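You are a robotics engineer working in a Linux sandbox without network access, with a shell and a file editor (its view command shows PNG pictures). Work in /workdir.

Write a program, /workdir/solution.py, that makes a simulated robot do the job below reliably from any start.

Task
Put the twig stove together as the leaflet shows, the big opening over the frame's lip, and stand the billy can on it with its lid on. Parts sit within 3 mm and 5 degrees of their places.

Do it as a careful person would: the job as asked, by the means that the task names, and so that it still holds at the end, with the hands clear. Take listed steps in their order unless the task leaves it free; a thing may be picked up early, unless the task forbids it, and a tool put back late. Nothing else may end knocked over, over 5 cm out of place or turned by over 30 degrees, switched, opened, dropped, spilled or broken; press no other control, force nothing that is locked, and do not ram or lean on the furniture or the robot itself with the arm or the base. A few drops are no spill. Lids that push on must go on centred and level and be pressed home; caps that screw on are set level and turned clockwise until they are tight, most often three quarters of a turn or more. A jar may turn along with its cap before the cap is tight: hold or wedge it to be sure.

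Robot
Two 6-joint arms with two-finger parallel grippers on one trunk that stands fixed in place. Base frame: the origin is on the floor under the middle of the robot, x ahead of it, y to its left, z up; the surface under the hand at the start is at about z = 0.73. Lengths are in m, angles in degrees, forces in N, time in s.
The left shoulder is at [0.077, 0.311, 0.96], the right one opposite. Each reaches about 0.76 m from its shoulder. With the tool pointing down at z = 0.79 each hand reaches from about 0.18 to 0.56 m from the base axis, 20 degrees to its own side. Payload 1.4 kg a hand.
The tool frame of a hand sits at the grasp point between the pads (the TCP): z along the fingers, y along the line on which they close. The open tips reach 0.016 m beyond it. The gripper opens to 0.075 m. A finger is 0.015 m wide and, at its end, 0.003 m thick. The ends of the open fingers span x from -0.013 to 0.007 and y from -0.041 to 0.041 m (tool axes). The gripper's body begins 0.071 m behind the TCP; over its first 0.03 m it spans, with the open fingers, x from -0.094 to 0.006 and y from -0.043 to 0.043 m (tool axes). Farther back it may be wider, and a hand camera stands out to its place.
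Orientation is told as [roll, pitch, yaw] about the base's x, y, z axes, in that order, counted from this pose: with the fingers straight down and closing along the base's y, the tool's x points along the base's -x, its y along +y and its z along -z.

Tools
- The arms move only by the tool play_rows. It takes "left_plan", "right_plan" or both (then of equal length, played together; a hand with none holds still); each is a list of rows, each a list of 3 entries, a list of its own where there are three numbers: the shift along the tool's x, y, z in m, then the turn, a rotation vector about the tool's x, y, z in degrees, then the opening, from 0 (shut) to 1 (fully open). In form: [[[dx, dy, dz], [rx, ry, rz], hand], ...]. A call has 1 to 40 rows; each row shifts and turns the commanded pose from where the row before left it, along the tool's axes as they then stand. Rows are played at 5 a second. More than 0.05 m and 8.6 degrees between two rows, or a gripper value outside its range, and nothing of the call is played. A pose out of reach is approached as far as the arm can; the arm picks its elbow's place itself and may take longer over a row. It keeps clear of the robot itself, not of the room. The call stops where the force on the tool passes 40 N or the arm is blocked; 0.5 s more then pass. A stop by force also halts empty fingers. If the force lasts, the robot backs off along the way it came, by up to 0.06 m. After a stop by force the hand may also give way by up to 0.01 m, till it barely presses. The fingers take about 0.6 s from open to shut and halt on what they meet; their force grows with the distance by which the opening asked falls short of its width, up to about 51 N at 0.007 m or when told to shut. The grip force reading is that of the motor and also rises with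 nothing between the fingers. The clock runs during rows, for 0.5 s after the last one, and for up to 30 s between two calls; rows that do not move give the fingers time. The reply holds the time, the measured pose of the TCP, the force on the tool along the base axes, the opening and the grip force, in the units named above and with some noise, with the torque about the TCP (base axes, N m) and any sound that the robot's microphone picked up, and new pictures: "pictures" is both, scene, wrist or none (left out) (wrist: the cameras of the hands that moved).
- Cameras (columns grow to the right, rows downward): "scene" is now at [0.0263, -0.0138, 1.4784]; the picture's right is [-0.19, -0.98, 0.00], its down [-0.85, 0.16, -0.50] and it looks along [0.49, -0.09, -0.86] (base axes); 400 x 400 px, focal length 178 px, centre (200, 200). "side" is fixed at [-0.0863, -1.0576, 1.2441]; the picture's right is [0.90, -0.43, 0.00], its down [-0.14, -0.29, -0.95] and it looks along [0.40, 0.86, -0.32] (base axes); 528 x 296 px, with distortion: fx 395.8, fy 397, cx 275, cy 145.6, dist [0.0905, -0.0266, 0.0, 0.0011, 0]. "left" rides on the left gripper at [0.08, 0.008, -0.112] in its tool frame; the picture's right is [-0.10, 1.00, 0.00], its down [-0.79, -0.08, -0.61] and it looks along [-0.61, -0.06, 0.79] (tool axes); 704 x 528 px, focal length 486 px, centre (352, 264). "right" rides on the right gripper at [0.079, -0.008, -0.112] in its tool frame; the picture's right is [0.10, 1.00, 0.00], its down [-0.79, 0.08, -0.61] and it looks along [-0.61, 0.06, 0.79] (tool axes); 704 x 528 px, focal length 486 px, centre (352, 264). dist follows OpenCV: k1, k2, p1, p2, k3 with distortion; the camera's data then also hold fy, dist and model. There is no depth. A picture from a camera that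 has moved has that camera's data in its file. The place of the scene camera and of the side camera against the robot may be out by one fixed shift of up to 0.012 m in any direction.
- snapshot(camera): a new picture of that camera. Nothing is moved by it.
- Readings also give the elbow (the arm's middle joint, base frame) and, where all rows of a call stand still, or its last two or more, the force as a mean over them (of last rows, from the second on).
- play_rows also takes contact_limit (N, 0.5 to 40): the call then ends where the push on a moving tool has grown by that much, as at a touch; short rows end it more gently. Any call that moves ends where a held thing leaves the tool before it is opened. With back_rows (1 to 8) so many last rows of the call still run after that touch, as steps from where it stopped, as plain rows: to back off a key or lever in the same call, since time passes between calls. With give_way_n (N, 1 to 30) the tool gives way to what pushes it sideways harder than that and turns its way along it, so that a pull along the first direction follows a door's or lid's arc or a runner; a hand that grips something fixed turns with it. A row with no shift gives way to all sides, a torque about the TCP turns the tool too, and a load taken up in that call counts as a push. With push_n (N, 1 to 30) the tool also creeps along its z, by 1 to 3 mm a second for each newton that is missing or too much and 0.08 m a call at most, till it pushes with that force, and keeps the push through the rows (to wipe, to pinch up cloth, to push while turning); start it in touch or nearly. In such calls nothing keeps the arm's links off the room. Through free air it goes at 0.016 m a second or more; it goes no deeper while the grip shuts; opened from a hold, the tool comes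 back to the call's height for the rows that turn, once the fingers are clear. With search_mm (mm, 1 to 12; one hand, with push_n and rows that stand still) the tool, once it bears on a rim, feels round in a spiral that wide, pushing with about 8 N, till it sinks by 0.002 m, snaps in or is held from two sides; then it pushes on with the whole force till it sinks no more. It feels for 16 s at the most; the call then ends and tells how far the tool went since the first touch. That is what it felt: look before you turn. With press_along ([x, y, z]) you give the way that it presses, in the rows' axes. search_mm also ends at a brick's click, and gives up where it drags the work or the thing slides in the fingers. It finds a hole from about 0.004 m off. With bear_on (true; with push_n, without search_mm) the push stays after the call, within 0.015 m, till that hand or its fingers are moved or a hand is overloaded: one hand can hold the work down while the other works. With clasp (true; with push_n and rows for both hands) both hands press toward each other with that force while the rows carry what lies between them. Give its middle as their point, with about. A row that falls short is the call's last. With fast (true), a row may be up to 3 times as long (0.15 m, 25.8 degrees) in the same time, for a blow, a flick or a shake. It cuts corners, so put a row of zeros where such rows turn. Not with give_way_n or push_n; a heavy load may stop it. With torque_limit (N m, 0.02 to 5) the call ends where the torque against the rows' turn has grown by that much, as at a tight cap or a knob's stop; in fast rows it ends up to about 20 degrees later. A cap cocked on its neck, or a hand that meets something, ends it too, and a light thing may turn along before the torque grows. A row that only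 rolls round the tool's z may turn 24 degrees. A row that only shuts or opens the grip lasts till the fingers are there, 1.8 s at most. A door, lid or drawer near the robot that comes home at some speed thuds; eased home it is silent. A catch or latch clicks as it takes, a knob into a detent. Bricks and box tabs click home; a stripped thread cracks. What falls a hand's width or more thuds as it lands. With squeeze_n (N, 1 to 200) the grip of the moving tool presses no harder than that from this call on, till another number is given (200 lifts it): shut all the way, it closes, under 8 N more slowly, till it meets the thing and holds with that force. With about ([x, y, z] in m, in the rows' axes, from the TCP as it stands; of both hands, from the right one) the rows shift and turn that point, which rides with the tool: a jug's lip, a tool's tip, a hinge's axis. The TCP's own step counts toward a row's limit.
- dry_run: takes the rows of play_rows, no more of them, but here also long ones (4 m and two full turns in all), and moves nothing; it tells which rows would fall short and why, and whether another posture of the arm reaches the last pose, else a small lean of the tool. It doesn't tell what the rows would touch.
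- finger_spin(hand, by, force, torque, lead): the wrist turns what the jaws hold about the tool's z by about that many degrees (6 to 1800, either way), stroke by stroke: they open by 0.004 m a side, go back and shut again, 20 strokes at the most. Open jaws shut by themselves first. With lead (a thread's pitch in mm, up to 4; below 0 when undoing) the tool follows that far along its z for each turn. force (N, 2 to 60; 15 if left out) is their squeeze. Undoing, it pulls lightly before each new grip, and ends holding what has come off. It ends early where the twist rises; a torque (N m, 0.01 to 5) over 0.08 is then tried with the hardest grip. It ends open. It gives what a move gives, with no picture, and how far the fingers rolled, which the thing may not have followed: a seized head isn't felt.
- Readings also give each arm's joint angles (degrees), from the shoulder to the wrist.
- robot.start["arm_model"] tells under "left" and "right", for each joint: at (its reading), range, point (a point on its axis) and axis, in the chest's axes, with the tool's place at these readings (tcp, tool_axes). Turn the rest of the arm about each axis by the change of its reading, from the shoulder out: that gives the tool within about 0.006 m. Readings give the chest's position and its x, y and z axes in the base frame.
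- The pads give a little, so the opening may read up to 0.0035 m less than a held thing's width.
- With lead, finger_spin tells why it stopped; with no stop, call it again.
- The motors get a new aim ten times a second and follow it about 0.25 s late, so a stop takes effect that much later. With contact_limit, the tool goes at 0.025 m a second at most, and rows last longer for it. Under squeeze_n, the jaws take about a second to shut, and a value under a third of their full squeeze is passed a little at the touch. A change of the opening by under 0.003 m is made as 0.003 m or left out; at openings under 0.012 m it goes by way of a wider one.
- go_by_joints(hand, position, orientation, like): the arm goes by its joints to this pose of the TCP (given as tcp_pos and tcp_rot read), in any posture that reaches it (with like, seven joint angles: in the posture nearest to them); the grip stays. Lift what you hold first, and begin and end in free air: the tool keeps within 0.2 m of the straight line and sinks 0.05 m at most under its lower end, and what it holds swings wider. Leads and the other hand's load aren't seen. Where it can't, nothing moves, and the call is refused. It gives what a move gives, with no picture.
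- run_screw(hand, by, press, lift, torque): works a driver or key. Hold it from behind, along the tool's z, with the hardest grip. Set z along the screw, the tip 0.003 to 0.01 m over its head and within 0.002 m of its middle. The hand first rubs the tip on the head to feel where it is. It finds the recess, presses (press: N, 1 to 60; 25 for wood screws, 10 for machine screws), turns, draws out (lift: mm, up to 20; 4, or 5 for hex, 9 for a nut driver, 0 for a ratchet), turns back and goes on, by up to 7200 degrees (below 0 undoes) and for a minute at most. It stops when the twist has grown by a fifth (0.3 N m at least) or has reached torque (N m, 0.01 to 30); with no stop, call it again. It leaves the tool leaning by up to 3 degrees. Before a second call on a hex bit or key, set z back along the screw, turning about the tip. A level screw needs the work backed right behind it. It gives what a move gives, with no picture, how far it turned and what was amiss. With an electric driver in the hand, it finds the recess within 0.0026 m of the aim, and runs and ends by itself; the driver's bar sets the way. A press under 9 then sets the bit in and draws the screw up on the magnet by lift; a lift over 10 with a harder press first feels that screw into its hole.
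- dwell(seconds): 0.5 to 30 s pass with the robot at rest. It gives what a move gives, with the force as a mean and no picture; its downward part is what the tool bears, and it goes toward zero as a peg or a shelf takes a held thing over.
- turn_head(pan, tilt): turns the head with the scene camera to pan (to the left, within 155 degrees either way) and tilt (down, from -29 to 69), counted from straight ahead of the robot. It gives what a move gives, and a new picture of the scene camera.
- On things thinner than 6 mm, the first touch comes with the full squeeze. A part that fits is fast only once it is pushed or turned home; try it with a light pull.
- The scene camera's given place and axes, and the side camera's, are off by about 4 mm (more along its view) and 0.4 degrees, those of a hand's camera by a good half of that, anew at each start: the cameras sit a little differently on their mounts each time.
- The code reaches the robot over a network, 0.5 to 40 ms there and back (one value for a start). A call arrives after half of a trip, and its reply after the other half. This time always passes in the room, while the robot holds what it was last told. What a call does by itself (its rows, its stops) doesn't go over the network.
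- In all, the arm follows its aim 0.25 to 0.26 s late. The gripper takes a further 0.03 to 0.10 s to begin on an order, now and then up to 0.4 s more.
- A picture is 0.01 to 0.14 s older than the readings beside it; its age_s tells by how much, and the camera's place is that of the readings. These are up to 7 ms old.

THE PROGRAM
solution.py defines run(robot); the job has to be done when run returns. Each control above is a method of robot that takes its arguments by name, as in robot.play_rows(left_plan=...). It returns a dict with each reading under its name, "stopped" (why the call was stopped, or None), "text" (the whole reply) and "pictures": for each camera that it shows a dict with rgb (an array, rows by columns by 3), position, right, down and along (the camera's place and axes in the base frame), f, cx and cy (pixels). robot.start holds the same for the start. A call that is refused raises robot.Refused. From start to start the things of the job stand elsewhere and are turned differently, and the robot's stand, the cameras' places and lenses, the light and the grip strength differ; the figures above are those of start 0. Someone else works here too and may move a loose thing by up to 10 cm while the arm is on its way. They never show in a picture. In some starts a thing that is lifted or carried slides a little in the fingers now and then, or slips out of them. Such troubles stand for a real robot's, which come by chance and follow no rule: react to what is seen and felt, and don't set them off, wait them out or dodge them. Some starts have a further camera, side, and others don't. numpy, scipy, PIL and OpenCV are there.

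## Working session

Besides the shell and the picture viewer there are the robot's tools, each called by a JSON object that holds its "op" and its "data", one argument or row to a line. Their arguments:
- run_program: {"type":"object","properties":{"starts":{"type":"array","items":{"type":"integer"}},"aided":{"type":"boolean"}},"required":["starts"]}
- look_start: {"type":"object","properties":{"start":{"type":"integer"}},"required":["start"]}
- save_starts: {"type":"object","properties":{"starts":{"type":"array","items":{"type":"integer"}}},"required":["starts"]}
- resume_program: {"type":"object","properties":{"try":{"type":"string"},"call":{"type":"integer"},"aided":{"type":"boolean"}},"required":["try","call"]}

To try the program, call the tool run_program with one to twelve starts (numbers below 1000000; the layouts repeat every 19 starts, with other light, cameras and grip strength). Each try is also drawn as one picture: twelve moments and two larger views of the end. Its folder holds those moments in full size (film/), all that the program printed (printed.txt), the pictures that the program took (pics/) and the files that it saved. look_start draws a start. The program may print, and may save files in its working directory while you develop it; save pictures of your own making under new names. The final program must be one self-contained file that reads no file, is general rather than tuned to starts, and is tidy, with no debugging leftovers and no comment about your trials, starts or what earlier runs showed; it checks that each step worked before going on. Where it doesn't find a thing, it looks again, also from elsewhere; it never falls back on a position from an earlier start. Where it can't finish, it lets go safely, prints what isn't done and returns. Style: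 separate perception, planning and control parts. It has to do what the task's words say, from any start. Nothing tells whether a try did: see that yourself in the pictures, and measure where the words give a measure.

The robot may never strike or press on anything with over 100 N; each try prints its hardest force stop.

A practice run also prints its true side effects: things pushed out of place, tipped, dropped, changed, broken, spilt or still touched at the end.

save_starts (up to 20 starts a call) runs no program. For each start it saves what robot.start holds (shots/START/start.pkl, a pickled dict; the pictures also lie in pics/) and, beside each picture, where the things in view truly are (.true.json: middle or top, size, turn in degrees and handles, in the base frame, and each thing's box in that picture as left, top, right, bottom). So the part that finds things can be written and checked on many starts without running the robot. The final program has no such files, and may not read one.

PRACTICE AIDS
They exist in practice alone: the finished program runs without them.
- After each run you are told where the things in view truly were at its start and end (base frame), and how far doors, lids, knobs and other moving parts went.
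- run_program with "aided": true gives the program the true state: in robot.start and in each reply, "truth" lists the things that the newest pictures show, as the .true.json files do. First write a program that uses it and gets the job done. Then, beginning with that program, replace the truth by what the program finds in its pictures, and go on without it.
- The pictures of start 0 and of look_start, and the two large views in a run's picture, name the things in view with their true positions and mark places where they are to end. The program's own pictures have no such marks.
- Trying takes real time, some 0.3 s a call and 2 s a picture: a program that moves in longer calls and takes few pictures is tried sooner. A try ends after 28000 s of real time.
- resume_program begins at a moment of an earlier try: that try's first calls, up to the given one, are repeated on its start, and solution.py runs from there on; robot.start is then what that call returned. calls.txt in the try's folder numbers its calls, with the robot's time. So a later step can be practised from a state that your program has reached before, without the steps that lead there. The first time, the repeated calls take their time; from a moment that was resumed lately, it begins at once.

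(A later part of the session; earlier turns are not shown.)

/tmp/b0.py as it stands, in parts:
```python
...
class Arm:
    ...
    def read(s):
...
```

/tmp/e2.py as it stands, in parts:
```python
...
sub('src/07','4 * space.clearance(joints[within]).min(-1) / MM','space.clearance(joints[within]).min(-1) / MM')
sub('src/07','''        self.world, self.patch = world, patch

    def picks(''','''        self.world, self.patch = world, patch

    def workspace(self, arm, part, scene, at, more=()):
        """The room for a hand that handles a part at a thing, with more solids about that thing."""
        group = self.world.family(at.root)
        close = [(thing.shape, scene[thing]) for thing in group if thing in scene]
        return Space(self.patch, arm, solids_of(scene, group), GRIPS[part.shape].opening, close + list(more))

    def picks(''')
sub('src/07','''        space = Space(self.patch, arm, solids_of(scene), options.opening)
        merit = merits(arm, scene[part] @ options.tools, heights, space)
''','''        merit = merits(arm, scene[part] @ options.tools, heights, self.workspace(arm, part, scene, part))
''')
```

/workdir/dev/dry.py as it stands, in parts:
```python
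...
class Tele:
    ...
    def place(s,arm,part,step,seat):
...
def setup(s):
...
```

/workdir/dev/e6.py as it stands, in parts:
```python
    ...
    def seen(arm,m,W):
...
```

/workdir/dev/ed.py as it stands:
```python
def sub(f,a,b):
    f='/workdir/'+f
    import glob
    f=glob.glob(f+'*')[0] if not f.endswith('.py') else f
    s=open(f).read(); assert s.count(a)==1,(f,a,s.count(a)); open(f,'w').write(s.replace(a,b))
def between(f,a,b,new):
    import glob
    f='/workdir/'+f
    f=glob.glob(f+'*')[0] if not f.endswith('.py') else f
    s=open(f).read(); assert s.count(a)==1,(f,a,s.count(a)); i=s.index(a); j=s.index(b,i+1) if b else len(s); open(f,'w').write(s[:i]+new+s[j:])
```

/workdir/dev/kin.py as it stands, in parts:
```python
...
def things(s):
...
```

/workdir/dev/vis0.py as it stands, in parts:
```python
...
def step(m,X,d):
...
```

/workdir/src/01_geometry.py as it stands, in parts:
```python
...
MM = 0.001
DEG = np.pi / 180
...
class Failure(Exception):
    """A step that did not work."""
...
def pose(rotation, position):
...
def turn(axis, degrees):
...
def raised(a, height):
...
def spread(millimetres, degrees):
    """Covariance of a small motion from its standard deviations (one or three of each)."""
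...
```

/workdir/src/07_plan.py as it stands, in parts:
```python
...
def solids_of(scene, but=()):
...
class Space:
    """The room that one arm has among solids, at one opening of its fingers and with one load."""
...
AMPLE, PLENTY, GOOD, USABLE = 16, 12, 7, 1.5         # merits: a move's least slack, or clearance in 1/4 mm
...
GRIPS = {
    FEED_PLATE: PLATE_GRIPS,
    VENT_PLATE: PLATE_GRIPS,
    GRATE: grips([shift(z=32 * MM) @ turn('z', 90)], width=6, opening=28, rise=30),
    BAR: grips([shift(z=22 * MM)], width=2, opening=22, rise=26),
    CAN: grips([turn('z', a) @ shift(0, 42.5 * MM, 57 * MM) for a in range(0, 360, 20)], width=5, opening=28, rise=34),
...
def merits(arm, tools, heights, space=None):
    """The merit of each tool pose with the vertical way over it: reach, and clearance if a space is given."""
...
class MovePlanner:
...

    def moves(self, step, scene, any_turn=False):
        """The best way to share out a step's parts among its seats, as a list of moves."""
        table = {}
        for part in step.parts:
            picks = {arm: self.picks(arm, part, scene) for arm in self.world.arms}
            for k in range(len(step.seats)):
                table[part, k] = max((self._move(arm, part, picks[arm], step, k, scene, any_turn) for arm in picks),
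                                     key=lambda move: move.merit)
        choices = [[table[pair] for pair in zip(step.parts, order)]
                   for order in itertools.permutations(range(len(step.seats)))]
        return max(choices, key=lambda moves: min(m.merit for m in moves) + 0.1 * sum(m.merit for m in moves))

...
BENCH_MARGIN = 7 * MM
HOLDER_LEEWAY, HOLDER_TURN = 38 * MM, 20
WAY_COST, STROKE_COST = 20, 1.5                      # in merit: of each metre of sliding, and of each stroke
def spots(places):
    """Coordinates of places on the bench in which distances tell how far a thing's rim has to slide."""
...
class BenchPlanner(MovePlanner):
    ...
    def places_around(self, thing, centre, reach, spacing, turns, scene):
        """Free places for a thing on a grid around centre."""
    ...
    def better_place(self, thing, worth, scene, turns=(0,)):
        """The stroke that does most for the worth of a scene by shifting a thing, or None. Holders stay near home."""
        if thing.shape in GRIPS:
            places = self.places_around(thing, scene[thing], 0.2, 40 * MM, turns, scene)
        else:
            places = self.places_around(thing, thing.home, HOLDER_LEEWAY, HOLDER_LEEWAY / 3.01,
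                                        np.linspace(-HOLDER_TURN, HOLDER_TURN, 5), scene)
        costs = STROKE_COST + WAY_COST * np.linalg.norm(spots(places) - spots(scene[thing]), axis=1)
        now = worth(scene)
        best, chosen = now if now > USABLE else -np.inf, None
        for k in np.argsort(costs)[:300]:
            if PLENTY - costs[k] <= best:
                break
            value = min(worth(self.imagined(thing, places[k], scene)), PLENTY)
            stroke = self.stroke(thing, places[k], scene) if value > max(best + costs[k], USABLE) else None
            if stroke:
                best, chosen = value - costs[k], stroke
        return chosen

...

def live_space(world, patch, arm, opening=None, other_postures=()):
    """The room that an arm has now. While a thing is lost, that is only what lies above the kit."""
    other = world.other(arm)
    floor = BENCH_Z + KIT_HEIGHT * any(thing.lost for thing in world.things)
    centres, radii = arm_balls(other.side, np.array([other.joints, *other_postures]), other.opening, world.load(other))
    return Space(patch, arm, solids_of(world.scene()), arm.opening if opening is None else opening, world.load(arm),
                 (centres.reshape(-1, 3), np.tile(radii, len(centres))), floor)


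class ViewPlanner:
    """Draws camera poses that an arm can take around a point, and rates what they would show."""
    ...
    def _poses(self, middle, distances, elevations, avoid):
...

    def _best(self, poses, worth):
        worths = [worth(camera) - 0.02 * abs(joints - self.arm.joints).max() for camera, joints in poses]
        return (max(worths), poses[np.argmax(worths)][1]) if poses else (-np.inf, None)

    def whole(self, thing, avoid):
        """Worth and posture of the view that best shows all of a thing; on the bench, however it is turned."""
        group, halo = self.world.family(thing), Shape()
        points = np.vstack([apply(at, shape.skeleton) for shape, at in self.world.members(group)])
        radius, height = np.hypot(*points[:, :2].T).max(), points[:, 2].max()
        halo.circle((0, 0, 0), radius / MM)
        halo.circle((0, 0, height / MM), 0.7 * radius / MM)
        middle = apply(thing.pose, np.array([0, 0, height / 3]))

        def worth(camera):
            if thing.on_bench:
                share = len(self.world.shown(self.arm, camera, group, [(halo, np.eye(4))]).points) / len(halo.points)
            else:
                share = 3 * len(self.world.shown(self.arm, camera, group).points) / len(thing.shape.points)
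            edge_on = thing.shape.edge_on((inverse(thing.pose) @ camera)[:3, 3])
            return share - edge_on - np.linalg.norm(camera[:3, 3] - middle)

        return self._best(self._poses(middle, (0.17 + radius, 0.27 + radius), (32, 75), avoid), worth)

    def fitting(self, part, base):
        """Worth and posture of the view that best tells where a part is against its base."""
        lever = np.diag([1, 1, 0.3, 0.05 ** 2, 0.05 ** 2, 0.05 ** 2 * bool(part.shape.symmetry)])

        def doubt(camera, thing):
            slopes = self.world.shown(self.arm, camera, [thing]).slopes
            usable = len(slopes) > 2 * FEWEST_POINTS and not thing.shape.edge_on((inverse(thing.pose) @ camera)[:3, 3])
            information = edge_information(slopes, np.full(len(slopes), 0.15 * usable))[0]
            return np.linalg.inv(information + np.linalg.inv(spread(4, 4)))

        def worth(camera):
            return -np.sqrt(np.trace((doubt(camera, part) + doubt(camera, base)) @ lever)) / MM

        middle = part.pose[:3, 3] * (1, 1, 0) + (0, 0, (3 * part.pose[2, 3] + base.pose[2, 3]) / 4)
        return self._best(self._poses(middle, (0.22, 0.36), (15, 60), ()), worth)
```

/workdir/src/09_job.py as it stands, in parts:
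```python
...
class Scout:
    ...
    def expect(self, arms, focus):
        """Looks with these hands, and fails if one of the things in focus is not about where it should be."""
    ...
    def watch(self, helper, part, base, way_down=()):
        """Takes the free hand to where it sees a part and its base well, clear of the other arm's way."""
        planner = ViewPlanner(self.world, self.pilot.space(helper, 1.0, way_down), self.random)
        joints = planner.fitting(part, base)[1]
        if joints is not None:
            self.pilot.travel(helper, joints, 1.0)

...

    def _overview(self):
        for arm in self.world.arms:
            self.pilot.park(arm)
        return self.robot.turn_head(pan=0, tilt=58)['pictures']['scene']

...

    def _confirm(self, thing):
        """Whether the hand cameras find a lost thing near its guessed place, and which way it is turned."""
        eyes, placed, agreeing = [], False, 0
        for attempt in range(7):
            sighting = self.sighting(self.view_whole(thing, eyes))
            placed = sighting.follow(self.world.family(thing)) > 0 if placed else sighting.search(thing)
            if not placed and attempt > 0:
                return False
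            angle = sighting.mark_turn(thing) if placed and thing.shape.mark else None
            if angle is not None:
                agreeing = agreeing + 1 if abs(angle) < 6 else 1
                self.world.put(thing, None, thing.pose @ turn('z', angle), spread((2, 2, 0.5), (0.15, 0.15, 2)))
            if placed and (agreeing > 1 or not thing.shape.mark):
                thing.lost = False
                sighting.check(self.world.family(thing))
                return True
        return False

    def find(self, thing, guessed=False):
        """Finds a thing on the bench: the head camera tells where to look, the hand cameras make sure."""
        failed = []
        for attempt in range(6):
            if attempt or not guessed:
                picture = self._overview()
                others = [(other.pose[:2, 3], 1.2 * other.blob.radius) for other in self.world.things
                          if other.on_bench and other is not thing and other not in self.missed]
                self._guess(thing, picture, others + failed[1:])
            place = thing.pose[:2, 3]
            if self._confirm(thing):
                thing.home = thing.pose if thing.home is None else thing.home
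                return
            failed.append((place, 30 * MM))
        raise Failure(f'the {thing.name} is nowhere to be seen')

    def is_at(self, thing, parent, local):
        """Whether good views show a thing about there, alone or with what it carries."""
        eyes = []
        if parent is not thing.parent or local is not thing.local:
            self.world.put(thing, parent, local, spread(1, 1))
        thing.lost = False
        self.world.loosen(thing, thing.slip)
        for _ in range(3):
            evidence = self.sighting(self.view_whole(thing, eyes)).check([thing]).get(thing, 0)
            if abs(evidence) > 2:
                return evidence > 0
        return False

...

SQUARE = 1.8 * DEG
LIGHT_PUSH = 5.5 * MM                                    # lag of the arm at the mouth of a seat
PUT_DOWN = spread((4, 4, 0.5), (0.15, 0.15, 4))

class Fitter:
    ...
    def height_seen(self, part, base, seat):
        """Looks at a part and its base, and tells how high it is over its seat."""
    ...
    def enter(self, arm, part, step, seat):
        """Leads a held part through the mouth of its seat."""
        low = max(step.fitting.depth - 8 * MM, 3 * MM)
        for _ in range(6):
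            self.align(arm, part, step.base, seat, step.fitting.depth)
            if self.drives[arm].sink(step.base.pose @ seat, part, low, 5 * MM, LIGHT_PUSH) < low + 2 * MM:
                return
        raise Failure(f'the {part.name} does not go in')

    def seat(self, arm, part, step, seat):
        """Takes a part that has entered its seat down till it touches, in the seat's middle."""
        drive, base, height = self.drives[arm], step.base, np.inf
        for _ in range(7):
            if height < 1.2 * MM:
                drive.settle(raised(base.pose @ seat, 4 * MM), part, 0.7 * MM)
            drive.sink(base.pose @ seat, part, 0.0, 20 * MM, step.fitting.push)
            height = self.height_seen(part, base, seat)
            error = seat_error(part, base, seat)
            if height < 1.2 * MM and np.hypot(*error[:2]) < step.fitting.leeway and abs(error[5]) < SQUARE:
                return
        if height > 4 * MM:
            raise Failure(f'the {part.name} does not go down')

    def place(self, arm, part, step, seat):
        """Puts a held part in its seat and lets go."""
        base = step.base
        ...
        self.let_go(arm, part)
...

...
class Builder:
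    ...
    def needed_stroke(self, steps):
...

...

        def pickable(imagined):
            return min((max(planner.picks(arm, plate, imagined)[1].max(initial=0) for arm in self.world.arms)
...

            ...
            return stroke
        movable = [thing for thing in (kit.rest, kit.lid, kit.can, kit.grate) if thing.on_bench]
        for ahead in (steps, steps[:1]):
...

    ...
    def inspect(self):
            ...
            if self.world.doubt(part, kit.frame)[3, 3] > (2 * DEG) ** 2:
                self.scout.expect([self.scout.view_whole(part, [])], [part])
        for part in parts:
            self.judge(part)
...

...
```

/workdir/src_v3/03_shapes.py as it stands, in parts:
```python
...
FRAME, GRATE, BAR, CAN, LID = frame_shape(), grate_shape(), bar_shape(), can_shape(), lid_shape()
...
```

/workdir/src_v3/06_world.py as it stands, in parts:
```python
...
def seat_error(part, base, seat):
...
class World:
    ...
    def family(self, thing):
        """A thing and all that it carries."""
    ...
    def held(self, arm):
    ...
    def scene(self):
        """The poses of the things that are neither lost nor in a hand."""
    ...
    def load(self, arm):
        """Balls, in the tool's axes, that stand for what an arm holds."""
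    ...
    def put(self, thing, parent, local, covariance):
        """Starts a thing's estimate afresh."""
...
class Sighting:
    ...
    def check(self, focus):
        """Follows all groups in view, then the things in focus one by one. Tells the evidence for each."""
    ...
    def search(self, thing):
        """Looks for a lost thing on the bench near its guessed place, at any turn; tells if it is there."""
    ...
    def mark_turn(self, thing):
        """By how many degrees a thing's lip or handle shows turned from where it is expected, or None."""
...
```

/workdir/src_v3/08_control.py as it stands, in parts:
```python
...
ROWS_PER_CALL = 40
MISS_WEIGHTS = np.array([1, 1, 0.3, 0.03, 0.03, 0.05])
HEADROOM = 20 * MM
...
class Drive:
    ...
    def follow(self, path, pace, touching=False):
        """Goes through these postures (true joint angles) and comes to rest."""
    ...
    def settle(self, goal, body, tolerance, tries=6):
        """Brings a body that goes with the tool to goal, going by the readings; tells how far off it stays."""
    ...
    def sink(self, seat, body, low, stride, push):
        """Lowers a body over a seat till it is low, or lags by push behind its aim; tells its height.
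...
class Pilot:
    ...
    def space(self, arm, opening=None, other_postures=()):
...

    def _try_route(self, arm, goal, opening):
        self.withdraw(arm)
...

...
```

```bash
cd /workdir/dev; python3 - <<'E'
s=open('/tmp/e2.py').read()
i=s.index("sub('src/07','''        self.world, self.patch = world, patch")
s=s[:i]+"""
sub('src/07','''        self.world, self.patch = world, patch

    def picks(''','''        self.world, self.patch = world, patch

    def workspace(self, arm, part, solids, place):
        \"\"\"The room for a hand that handles a part, close to the solids that stand at a place.\"\"\"
        close, others = [], []
        for shape, at in solids:
            (close if np.linalg.norm((at - place)[:2, 3]) < 80 * MM else others).append((shape, at))
        return Space(self.patch, arm, others, GRIPS[part.shape].opening, close)

    def picks(''')
sub('src/07','''        space = Space(self.patch, arm, solids_of(scene), options.opening)
        merit = merits(arm, scene[part] @ options.tools, heights, space)
''','''        space = self.workspace(arm, part, solids_of(scene), scene[part.root])
        merit = merits(arm, scene[part] @ options.tools, heights, space)
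''')
sub('src/07','Space(self.patch, arm, solids_of(scene, [part]) + beside, GRIPS[part.shape].opening)','self.workspace(arm, part, solids_of(scene, [part]) + beside, base)')
between('src/07','    return Space(patch, arm, solids_of(world.scene())','class ViewPlanner','''    return Space(patch, arm, solids_of(world.scene()), arm.opening if opening is None else opening, load=world.load(arm),
                 other_arm=(centres.reshape(-1, 3), np.tile(radii, len(centres))), floor=floor)


''')
sub('src/07','''        for arm in self.world.arms:
            picks = [self.picks(arm, part, scene) for part in step.parts]
''','''        scene = {thing: scene[thing] for thing in scene if thing.root in [part.root for part in step.parts]}
        for arm in self.world.arms:
            picks = [self.picks(arm, part, scene) for part in step.parts]
''')
"""
open('/tmp/e2.py','w').write(s)
E
PYTHONPATH=. python3 /tmp/e2.py; cat > p4.py <<'E'
from dry import *
for s in range(19):
    B=setup(s);sc=B.world.scene();K=B.kit
    m=np.sort(np.r_[tuple(B.planner.picks(a,K.things[9],sc)[1] for a in B.world.arms)])[::-1]
    print(s,sc[K.rack][:2,3].round(2),len(m),m[:15].round().astype(int), 'top9 %.1f'%(m[:9].sum()/9),[round(max(B.planner.picks(a,p,sc)[1].max(initial=0) for a in B.world.arms)) for p in K.things[1:3]+K.things[5:]])
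E
OMP_NUM_THREADS=1 python3 p4.py
```

```text
0 [0.51 0.15] 21 [15 14 14 13 13 12 12 12 11 11 11 10 10  5  5] top9 13.2 [15, 16, 16, 16, 16, 16, 15, 16, 16]
1 [0.45 0.15] 50 [16 16 16 16 16 16 16 16 16 16 16 16 16 16 15] top9 15.9 [15, 16, 16, 16, 16, 16, 16, 16, 16]
2 [0.56 0.26] 0 [] top9 0.0 [15, 16, 16, 16, 16, 16, 0, 16, 16]
3 [0.48 0.25] 41 [16 16 16 16 16 16 16 16 16 16 16 15 15 15 15] top9 15.9 [15, 16, 16, 16, 16, 16, 16, 16, 16]
4 [0.54 0.31] 0 [] top9 0.0 [15, 16, 16, 16, 16, 16, 0, 16, 16]
5 [0.56 0.24] 0 [] top9 0.0 [15, 16, 16, 16, 16, 16, 0, 16, 16]
6 [0.53 0.15] 1 [3] top9 0.3 [15, 16, 16, 16, 16, 16, 3, 16, 16]
7 [0.5 0.2] 16 [12 11 10 10  9  9  7  7  5  5  4  4  3  1  1] top9 9.0 [15, 15, 16, 16, 16, 16, 12, 16, 16]
8 [0.45 0.31] 40 [16 16 16 16 16 16 16 16 16 16 16 16 16 16 16] top9 16.0 [15, 16, 16, 16, 16, 16, 16, 16, 16]
9 [0.48 0.19] 33 [16 16 15 15 15 15 15 14 14 14 13 13 13 13 13] top9 15.2 [15, 16, 16, 16, 16, 16, 16, 16, 16]
10 [0.46 0.19] 30 [16 16 16 16 16 16 15 15 15 15 14 13 13 13 13] top9 15.6 [15, 16, 16, 16, 16, 16, 16, 16, 16]
11 [0.47 0.16] 41 [11 11 11 10 10 10 10 10 10 10 10 10 10 10 10] top9 10.5 [15, 16, 16, 16, 16, 16, 11, 16, 16]
12 [0.51 0.17] 11 [15 14 13 12 11 11 10 10  7  3  2] top9 11.5 [15, 16, 16, 16, 16, 16, 15, 16, 16]
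13 [0.46 0.15] 50 [16 16 16 16 16 16 16 16 15 15 15 15 14 14 14] top9 15.8 [15, 16, 16, 16, 16, 16, 16, 16, 16]
14 [0.54 0.22] 4 [5 5 5 3] top9 2.1 [15, 16, 16, 16, 16, 15, 5, 16, 16]
15 [0.48 0.19] 18 [15 15 14 10  9  9  9  8  8  7  7  5  5  3  3] top9 10.9 [15, 13, 16, 16, 16, 16, 15, 16, 15]
16 [0.52 0.28] 4 [1 1 1 0] top9 0.4 [15, 11, 16, 16, 16, 16, 1, 16, 16]
17 [0.45 0.16] 17 [16 16 15 15 15 11 10  9  8  8  6  6  4  4  4] top9 12.7 [15, 16, 16, 16, 16, 16, 16, 16, 16]
18 [0.53 0.26] 7 [10 10  8  6  5  1  1] top9 4.6 [15, 16, 16, 16, 16, 16, 10, 16, 16]
```

```bash
cd /workdir/dev; cat > /tmp/e3.py <<'E'
from ed import *
between('src/09','        def pickable(imagined):','        movable =','''        def ease(imagined):
            return min((planner.ease(plate, imagined) for plate in self.world.family(kit.rack)[1:]), default=AMPLE)

        stroke = planner.better_place(kit.rack, ease, scene) if ease(scene) < GOOD else None
        if stroke:
            return stroke
''')
sub('src/07','''    def moves(self, step, scene, any_turn=False):''','''    def ease(self, part, scene):
        """The mean merit of the nine best grips on a part, since a seat may suit only some of them."""
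        return np.sort(np.concatenate([self.picks(arm, part, scene)[1] for arm in self.world.arms]))[-9:].sum() / 9

    def moves(self, step, scene, any_turn=False):''')
E
PYTHONPATH=. python3 /tmp/e3.py;  export OMP_NUM_THREADS=1 && (python3 dry.py 0 15 1 3 5 7 9 11 13 17 > /tmp/d1.txt 2>&1 & python3 dry.py 0 16 0 2 4 6 8 10 12 14 18 > /tmp/d2.txt 2>&1; wait); cat /tmp/d1.txt /tmp/d2.txt
```

```text
15 [bar rest r d38 r0] [frame r d89 r-36] gR36/15 [frame r d127 r36] vL56/8 vL36/16 vL56/10 fL36/16 pL43/16 pL43/5 bR50/16 lL50/16 DONE 123s
1 [frame r d84 r36] gR28/16 vL36/13 vR36/16 vR28/16 fR28/16 pL36/16 pL36/16 [billy can r d40 r-30] bR43/16 lR36/16 DONE 16s
3 [frame l d20 r12] gL28/16 vL43/16 vL43/10 vL20/16 fL20/16 pL36/16 pL20/16 [billy can r d57 r-60] bR43/16 lR43/16 DONE 21s
5 [plate holder l d38 r20] [frame r d94 r-24] gL28/16 vL20/16 vL43/16 vL36/16 fL43/16 pL36/16 pL20/15 [billy can r d40 r-60] bR43/16 lR43/16 DONE 18s
7 [frame l d44 r24] gR36/11 vL28/12 vR50/16 vL36/16 fR43/16 pR28/16 pR20/15 bR28/16 lR36/16 DONE 10s
9 gL28/15 vL56/16 vL56/16 vL56/9 fL28/16 pL43/13 pL28/16 bR36/16 lR36/16 DONE 4s
11 [frame r d14 r-12] gR20/16 vL28/16 vR56/16 vR56/14 fR28/16 pR36/16 pR20/16 bR28/16 lR28/16 DONE 15s
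13 gR28/16 vL36/14 vR56/16 vR56/10 fR36/16 pR43/16 pR20/16 bR28/16 lR36/16 DONE 5s
17 [frame r d59 r-60] gR20/16 vL20/16 vR36/16 vL20/16 fL28/16 pL20/16 pL28/16 bR20/16 lR28/16 DONE 12s
16 [plate holder l d25 r10] [frame l d31 r-48] [frame l d82 r-120] [frame l d31 r12] [grate r d40 r60] gL36/16 vL28/16 vL56/11 vL28/16 fL43/13 pL43/16 pL28/16 [billy can r d40 r-60] bR50/16 lR50/16 DONE 39s
0 [frame r d75 r-12] gR20/16 vL43/16 vL43/16 vL20/16 fL20/16 pL36/16 pL20/16 bR28/16 lR28/16 DONE 17s
2 [plate holder l d38 r20] [frame l d127 r0] gL20/16 vL36/16 vL36/16 vL36/16 fL20/16 pL28/16 pL20/16 [billy can r d0 r60] bR36/16 lR36/16 DONE 20s
4 [plate holder l d36 r10] gL10/16 vL10/16 vL28/16 vL28/16 fL43/16 pL20/16 pL20/15 bR43/16 lL28/16 DONE 12s
6 [plate holder l d18 r-10] [frame r d28 r36] gR28/16 vL43/16 vR36/16 vR36/16 fL43/16 pL43/16 pR36/16 bR28/16 lR36/16 DONE 21s
8 gL20/16 vL56/12 vL20/16 vL20/16 fL20/16 pL28/15 pL10/16 [billy can r d0 r60] bR43/16 lL36/16 DONE 8s
10 [frame l d14 r24] gL36/16 vL50/16 vR43/16 vL43/16 fR43/16 pR36/16 pR36/16 bR50/16 lR43/16 DONE 17s
12 [frame r d107 r-12] gR20/16 vL36/16 vL20/16 vL36/12 fL20/16 pL28/16 pL20/16 bR20/16 lR28/16 DONE 8s
14 [plate holder l d28 r20] [frame r d50 r12] gR28/16 vL36/16 vL20/16 vL43/13 fL20/16 pL28/16 pR28/15 bR28/16 lR36/16 DONE 14s
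18 [plate holder l d28 r-10] [frame l d58 r36] [frame l d31 r-0] gL20/16 vL20/16 vL36/16 vL28/16 fL43/16 pL28/16 pL10/12 bR43/16 lL43/16 DONE 36s
```

```bash
cd /workdir/dev; cat > /tmp/e4.py <<'E'
from ed import *
sub('src/07','HOLDER_LEEWAY, HOLDER_TURN = 38 * MM, 20','HOLDER_LEEWAY, HOLDER_TURN = 36 * MM, 18')
sub('src/07','''            places = self.places_around(thing, scene[thing], 0.2, 40 * MM, turns, scene)
        else:
            places = self.places_around(thing, thing.home, HOLDER_LEEWAY, HOLDER_LEEWAY / 3.01,
                                        np.linspace(-HOLDER_TURN, HOLDER_TURN, 5), scene)
        costs = STROKE_COST + WAY_COST * np.linalg.norm(spots(places) - spots(scene[thing]), axis=1)
''','''            price, places = WAY_COST, self.places_around(thing, scene[thing], 0.2, 40 * MM, turns, scene)
        else:
            price, places = 3 * WAY_COST, self.places_around(thing, thing.home, HOLDER_LEEWAY, HOLDER_LEEWAY / 3.01,
                                                             np.linspace(-HOLDER_TURN, HOLDER_TURN, 5), scene)
        costs = STROKE_COST + price * np.linalg.norm(spots(places) - spots(scene[thing]), axis=1)
''')
# B: views
between('src/07','    def _best(self, poses, worth):','    def whole(','''    def _ranked(self, poses, worth):
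        views = [View(worth(camera) - 0.02 * abs(joints - self.arm.joints).max(), self.arm, joints)
                 for camera, joints in poses]
        return sorted(views, key=lambda view: -view.worth)

''')
sub('src/07','"""Worth and posture of the view that best shows all of a thing; on the bench, however it is turned."""','"""Views, best first, that show all of a thing; on the bench, however it is turned."""')
sub('src/07','"""Worth and posture of the view that best tells where a part is against its base."""','"""Views, best first, that tell where a part is against its base."""')
sub('src/07','return self._best(self._poses(middle, (0.17','return self._ranked(self._poses(middle, (0.17')
sub('src/07','return self._best(self._poses(middle, (0.22','return self._ranked(self._poses(middle, (0.22')
sub('src/07','def live_space(',"View = namedtuple('View', 'worth arm joints')\n\n\ndef live_space(")
s=open('/workdir/src/08_control.py').read().replace('_try_route','try_route');open('/workdir/src/08_control.py','w').write(s)
sub('src/08','''    def try_route(self, arm, goal, opening):
''','''    def try_route(self, arm, goal, opening):
        """Takes an arm to a posture if there is a clear route past the other one; tells if so."""
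''')
between('src/09',"        joints = planner.fitting(part, base)[1]","    def _overview",'''        for view in planner.fitting(part, base)[:4]:
            if self.pilot.try_route(helper, view.joints, 1.0):
                return

    def view_whole(self, thing, eyes):
        """A sighting by the free hand that can best see a thing, from somewhere other than eyes."""
        views = [view for arm in self.world.arms if not self.world.held(arm)
                 for view in ViewPlanner(self.world, self.pilot.space(arm, 1.0), self.random).whole(thing, eyes)[:3]]
        for view in sorted(views, key=lambda view: -view.worth):
            if self.pilot.try_route(view.arm, view.joints, 1.0):
                eyes.append(view.arm.camera.pose[:3, 3])
                return self.sighting(view.arm)
        raise Failure(f'no hand can look at the {thing.name}')

''')
# C: marks
between('src/09','    def _confirm(self, thing):','    def find(','''    def _read_mark(self, sighting, thing):
        """Whether a picture shows a thing's lip or handle where it is expected. If elsewhere, it is taken as seen."""
        angle = sighting.mark_turn(thing)
        if angle is not None and abs(angle) > 3:
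            self.world.put(thing, thing.parent, thing.local @ turn('z', angle), spread((2, 2, 0.5), (0.15, 0.15, 2)))
            sighting.follow(self.world.family(thing))
        return angle is not None and abs(angle) < 6

    def check_turn(self, thing, eyes):
        """Looks at a thing from new sides till one bears out which way it is turned; tells if one does."""
        for _ in range(6):
            sighting = self.view_whole(thing, eyes)
            if sighting.follow(self.world.family(thing)) < 0:
                break
            if self._read_mark(sighting, thing):
                return True
        return False

    def _confirm(self, thing):
        """Whether the hand cameras find a lost thing near its guessed place, and which way it is turned."""
        eyes = []
        for _ in range(2):
            sighting = self.view_whole(thing, eyes)
            if sighting.search(thing):
                if thing.shape.mark:
                    self._read_mark(sighting, thing)
                    thing.lost = not self.check_turn(thing, eyes)
                else:
                    thing.lost = False
                    sighting.check(self.world.family(thing))
                break
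        return not thing.lost

''')
sub('src/09','''            evidence = self.sighting(self.view_whole(thing, eyes)).check([thing]).get(thing, 0)
            if abs(evidence) > 2:
                return evidence > 0
''','''            evidence = self.view_whole(thing, eyes).check([thing]).get(thing, 0)
            if evidence > 2 and thing.shape is CAN and not thing.in_hand:
                self.check_turn(thing, eyes)
            if abs(evidence) > 2:
                return evidence > 0
''')
sub('src/09','''                self.scout.expect([self.scout.view_whole(part, [])], [part])
''','''                self.scout.view_whole(part, []).check([part])
        if kit.lid not in parts:
            self.scout.check_turn(kit.can, [])
''')
# A: release
between('src/09','    def seat(self, arm, part, step, seat):','    def place(','''    def seat(self, arm, part, step, seat):
        """Takes a part that has entered its seat down to just short of its end, in the seat's middle."""
        drive, base, fitting = self.drives[arm], step.base, step.fitting
        for _ in range(7):
            if drive.sink(base.pose @ seat, part, LAST_BIT + MM, 20 * MM, fitting.push) < 2 * LAST_BIT:
                drive.settle(raised(base.pose @ seat, LAST_BIT), part, 0.6 * fitting.leeway)
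            height = self.height_seen(part, base, seat)
            error = seat_error(part, base, seat)
            if height < 2 * LAST_BIT and np.hypot(*error[:2]) < fitting.leeway and abs(error[5]) < SQUARE:
                return
        if height > 3 * LAST_BIT:
            raise Failure(f'the {part.name} does not go down')

''')
sub('src/09','SQUARE = 1.8 * DEG\n','SQUARE = 1.8 * DEG\nLAST_BIT = 1.7 * MM                                      # a part settles by itself; a hand would push it aside\n')
sub('src/09','low = max(step.fitting.depth - 8 * MM, 3 * MM)','low = max(step.fitting.depth - 8 * MM, 4 * MM)')
sub('src/08','MISS_WEIGHTS = np.array([1, 1, 0.3,','MISS_WEIGHTS = np.array([1, 1, 0.4,')
E
PYTHONPATH=. python3 /tmp/e4.py; cd ..; ./build.sh; grep -n "view_whole\|try_route" src/* dev/hook.py
```

```text
src/08_control.py:205:    def try_route(self, arm, goal, opening):
src/08_control.py:215:        if abs(arm.joints - PARKED[arm.side]).max() > 6 * DEG and not self.try_route(arm, PARKED[arm.side], arm.opening):
src/08_control.py:221:        if not self.try_route(arm, goal, opening):
src/08_control.py:223:            if not self.try_route(arm, goal, opening):
src/09_job.py:82:            if self.pilot.try_route(helper, view.joints, 1.0):
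src/09_job.py:85:    def view_whole(self, thing, eyes):
src/09_job.py:90:            if self.pilot.try_route(view.arm, view.joints, 1.0):
src/09_job.py:116:            sighting = self.view_whole(thing, eyes)
src/09_job.py:127:            sighting = self.view_whole(thing, eyes)
src/09_job.py:162:            evidence = self.view_whole(thing, eyes).check([thing]).get(thing, 0)
src/09_job.py:485:                self.scout.view_whole(part, []).check([part])
```

```bash
cd /workdir/dev; export OMP_NUM_THREADS=1; nohup nice -n 19 python3 dry.py 1 $(seq 0 18) $(seq 100 130) > /tmp/d1.txt 2>&1 &
```

```text
(no output)
```

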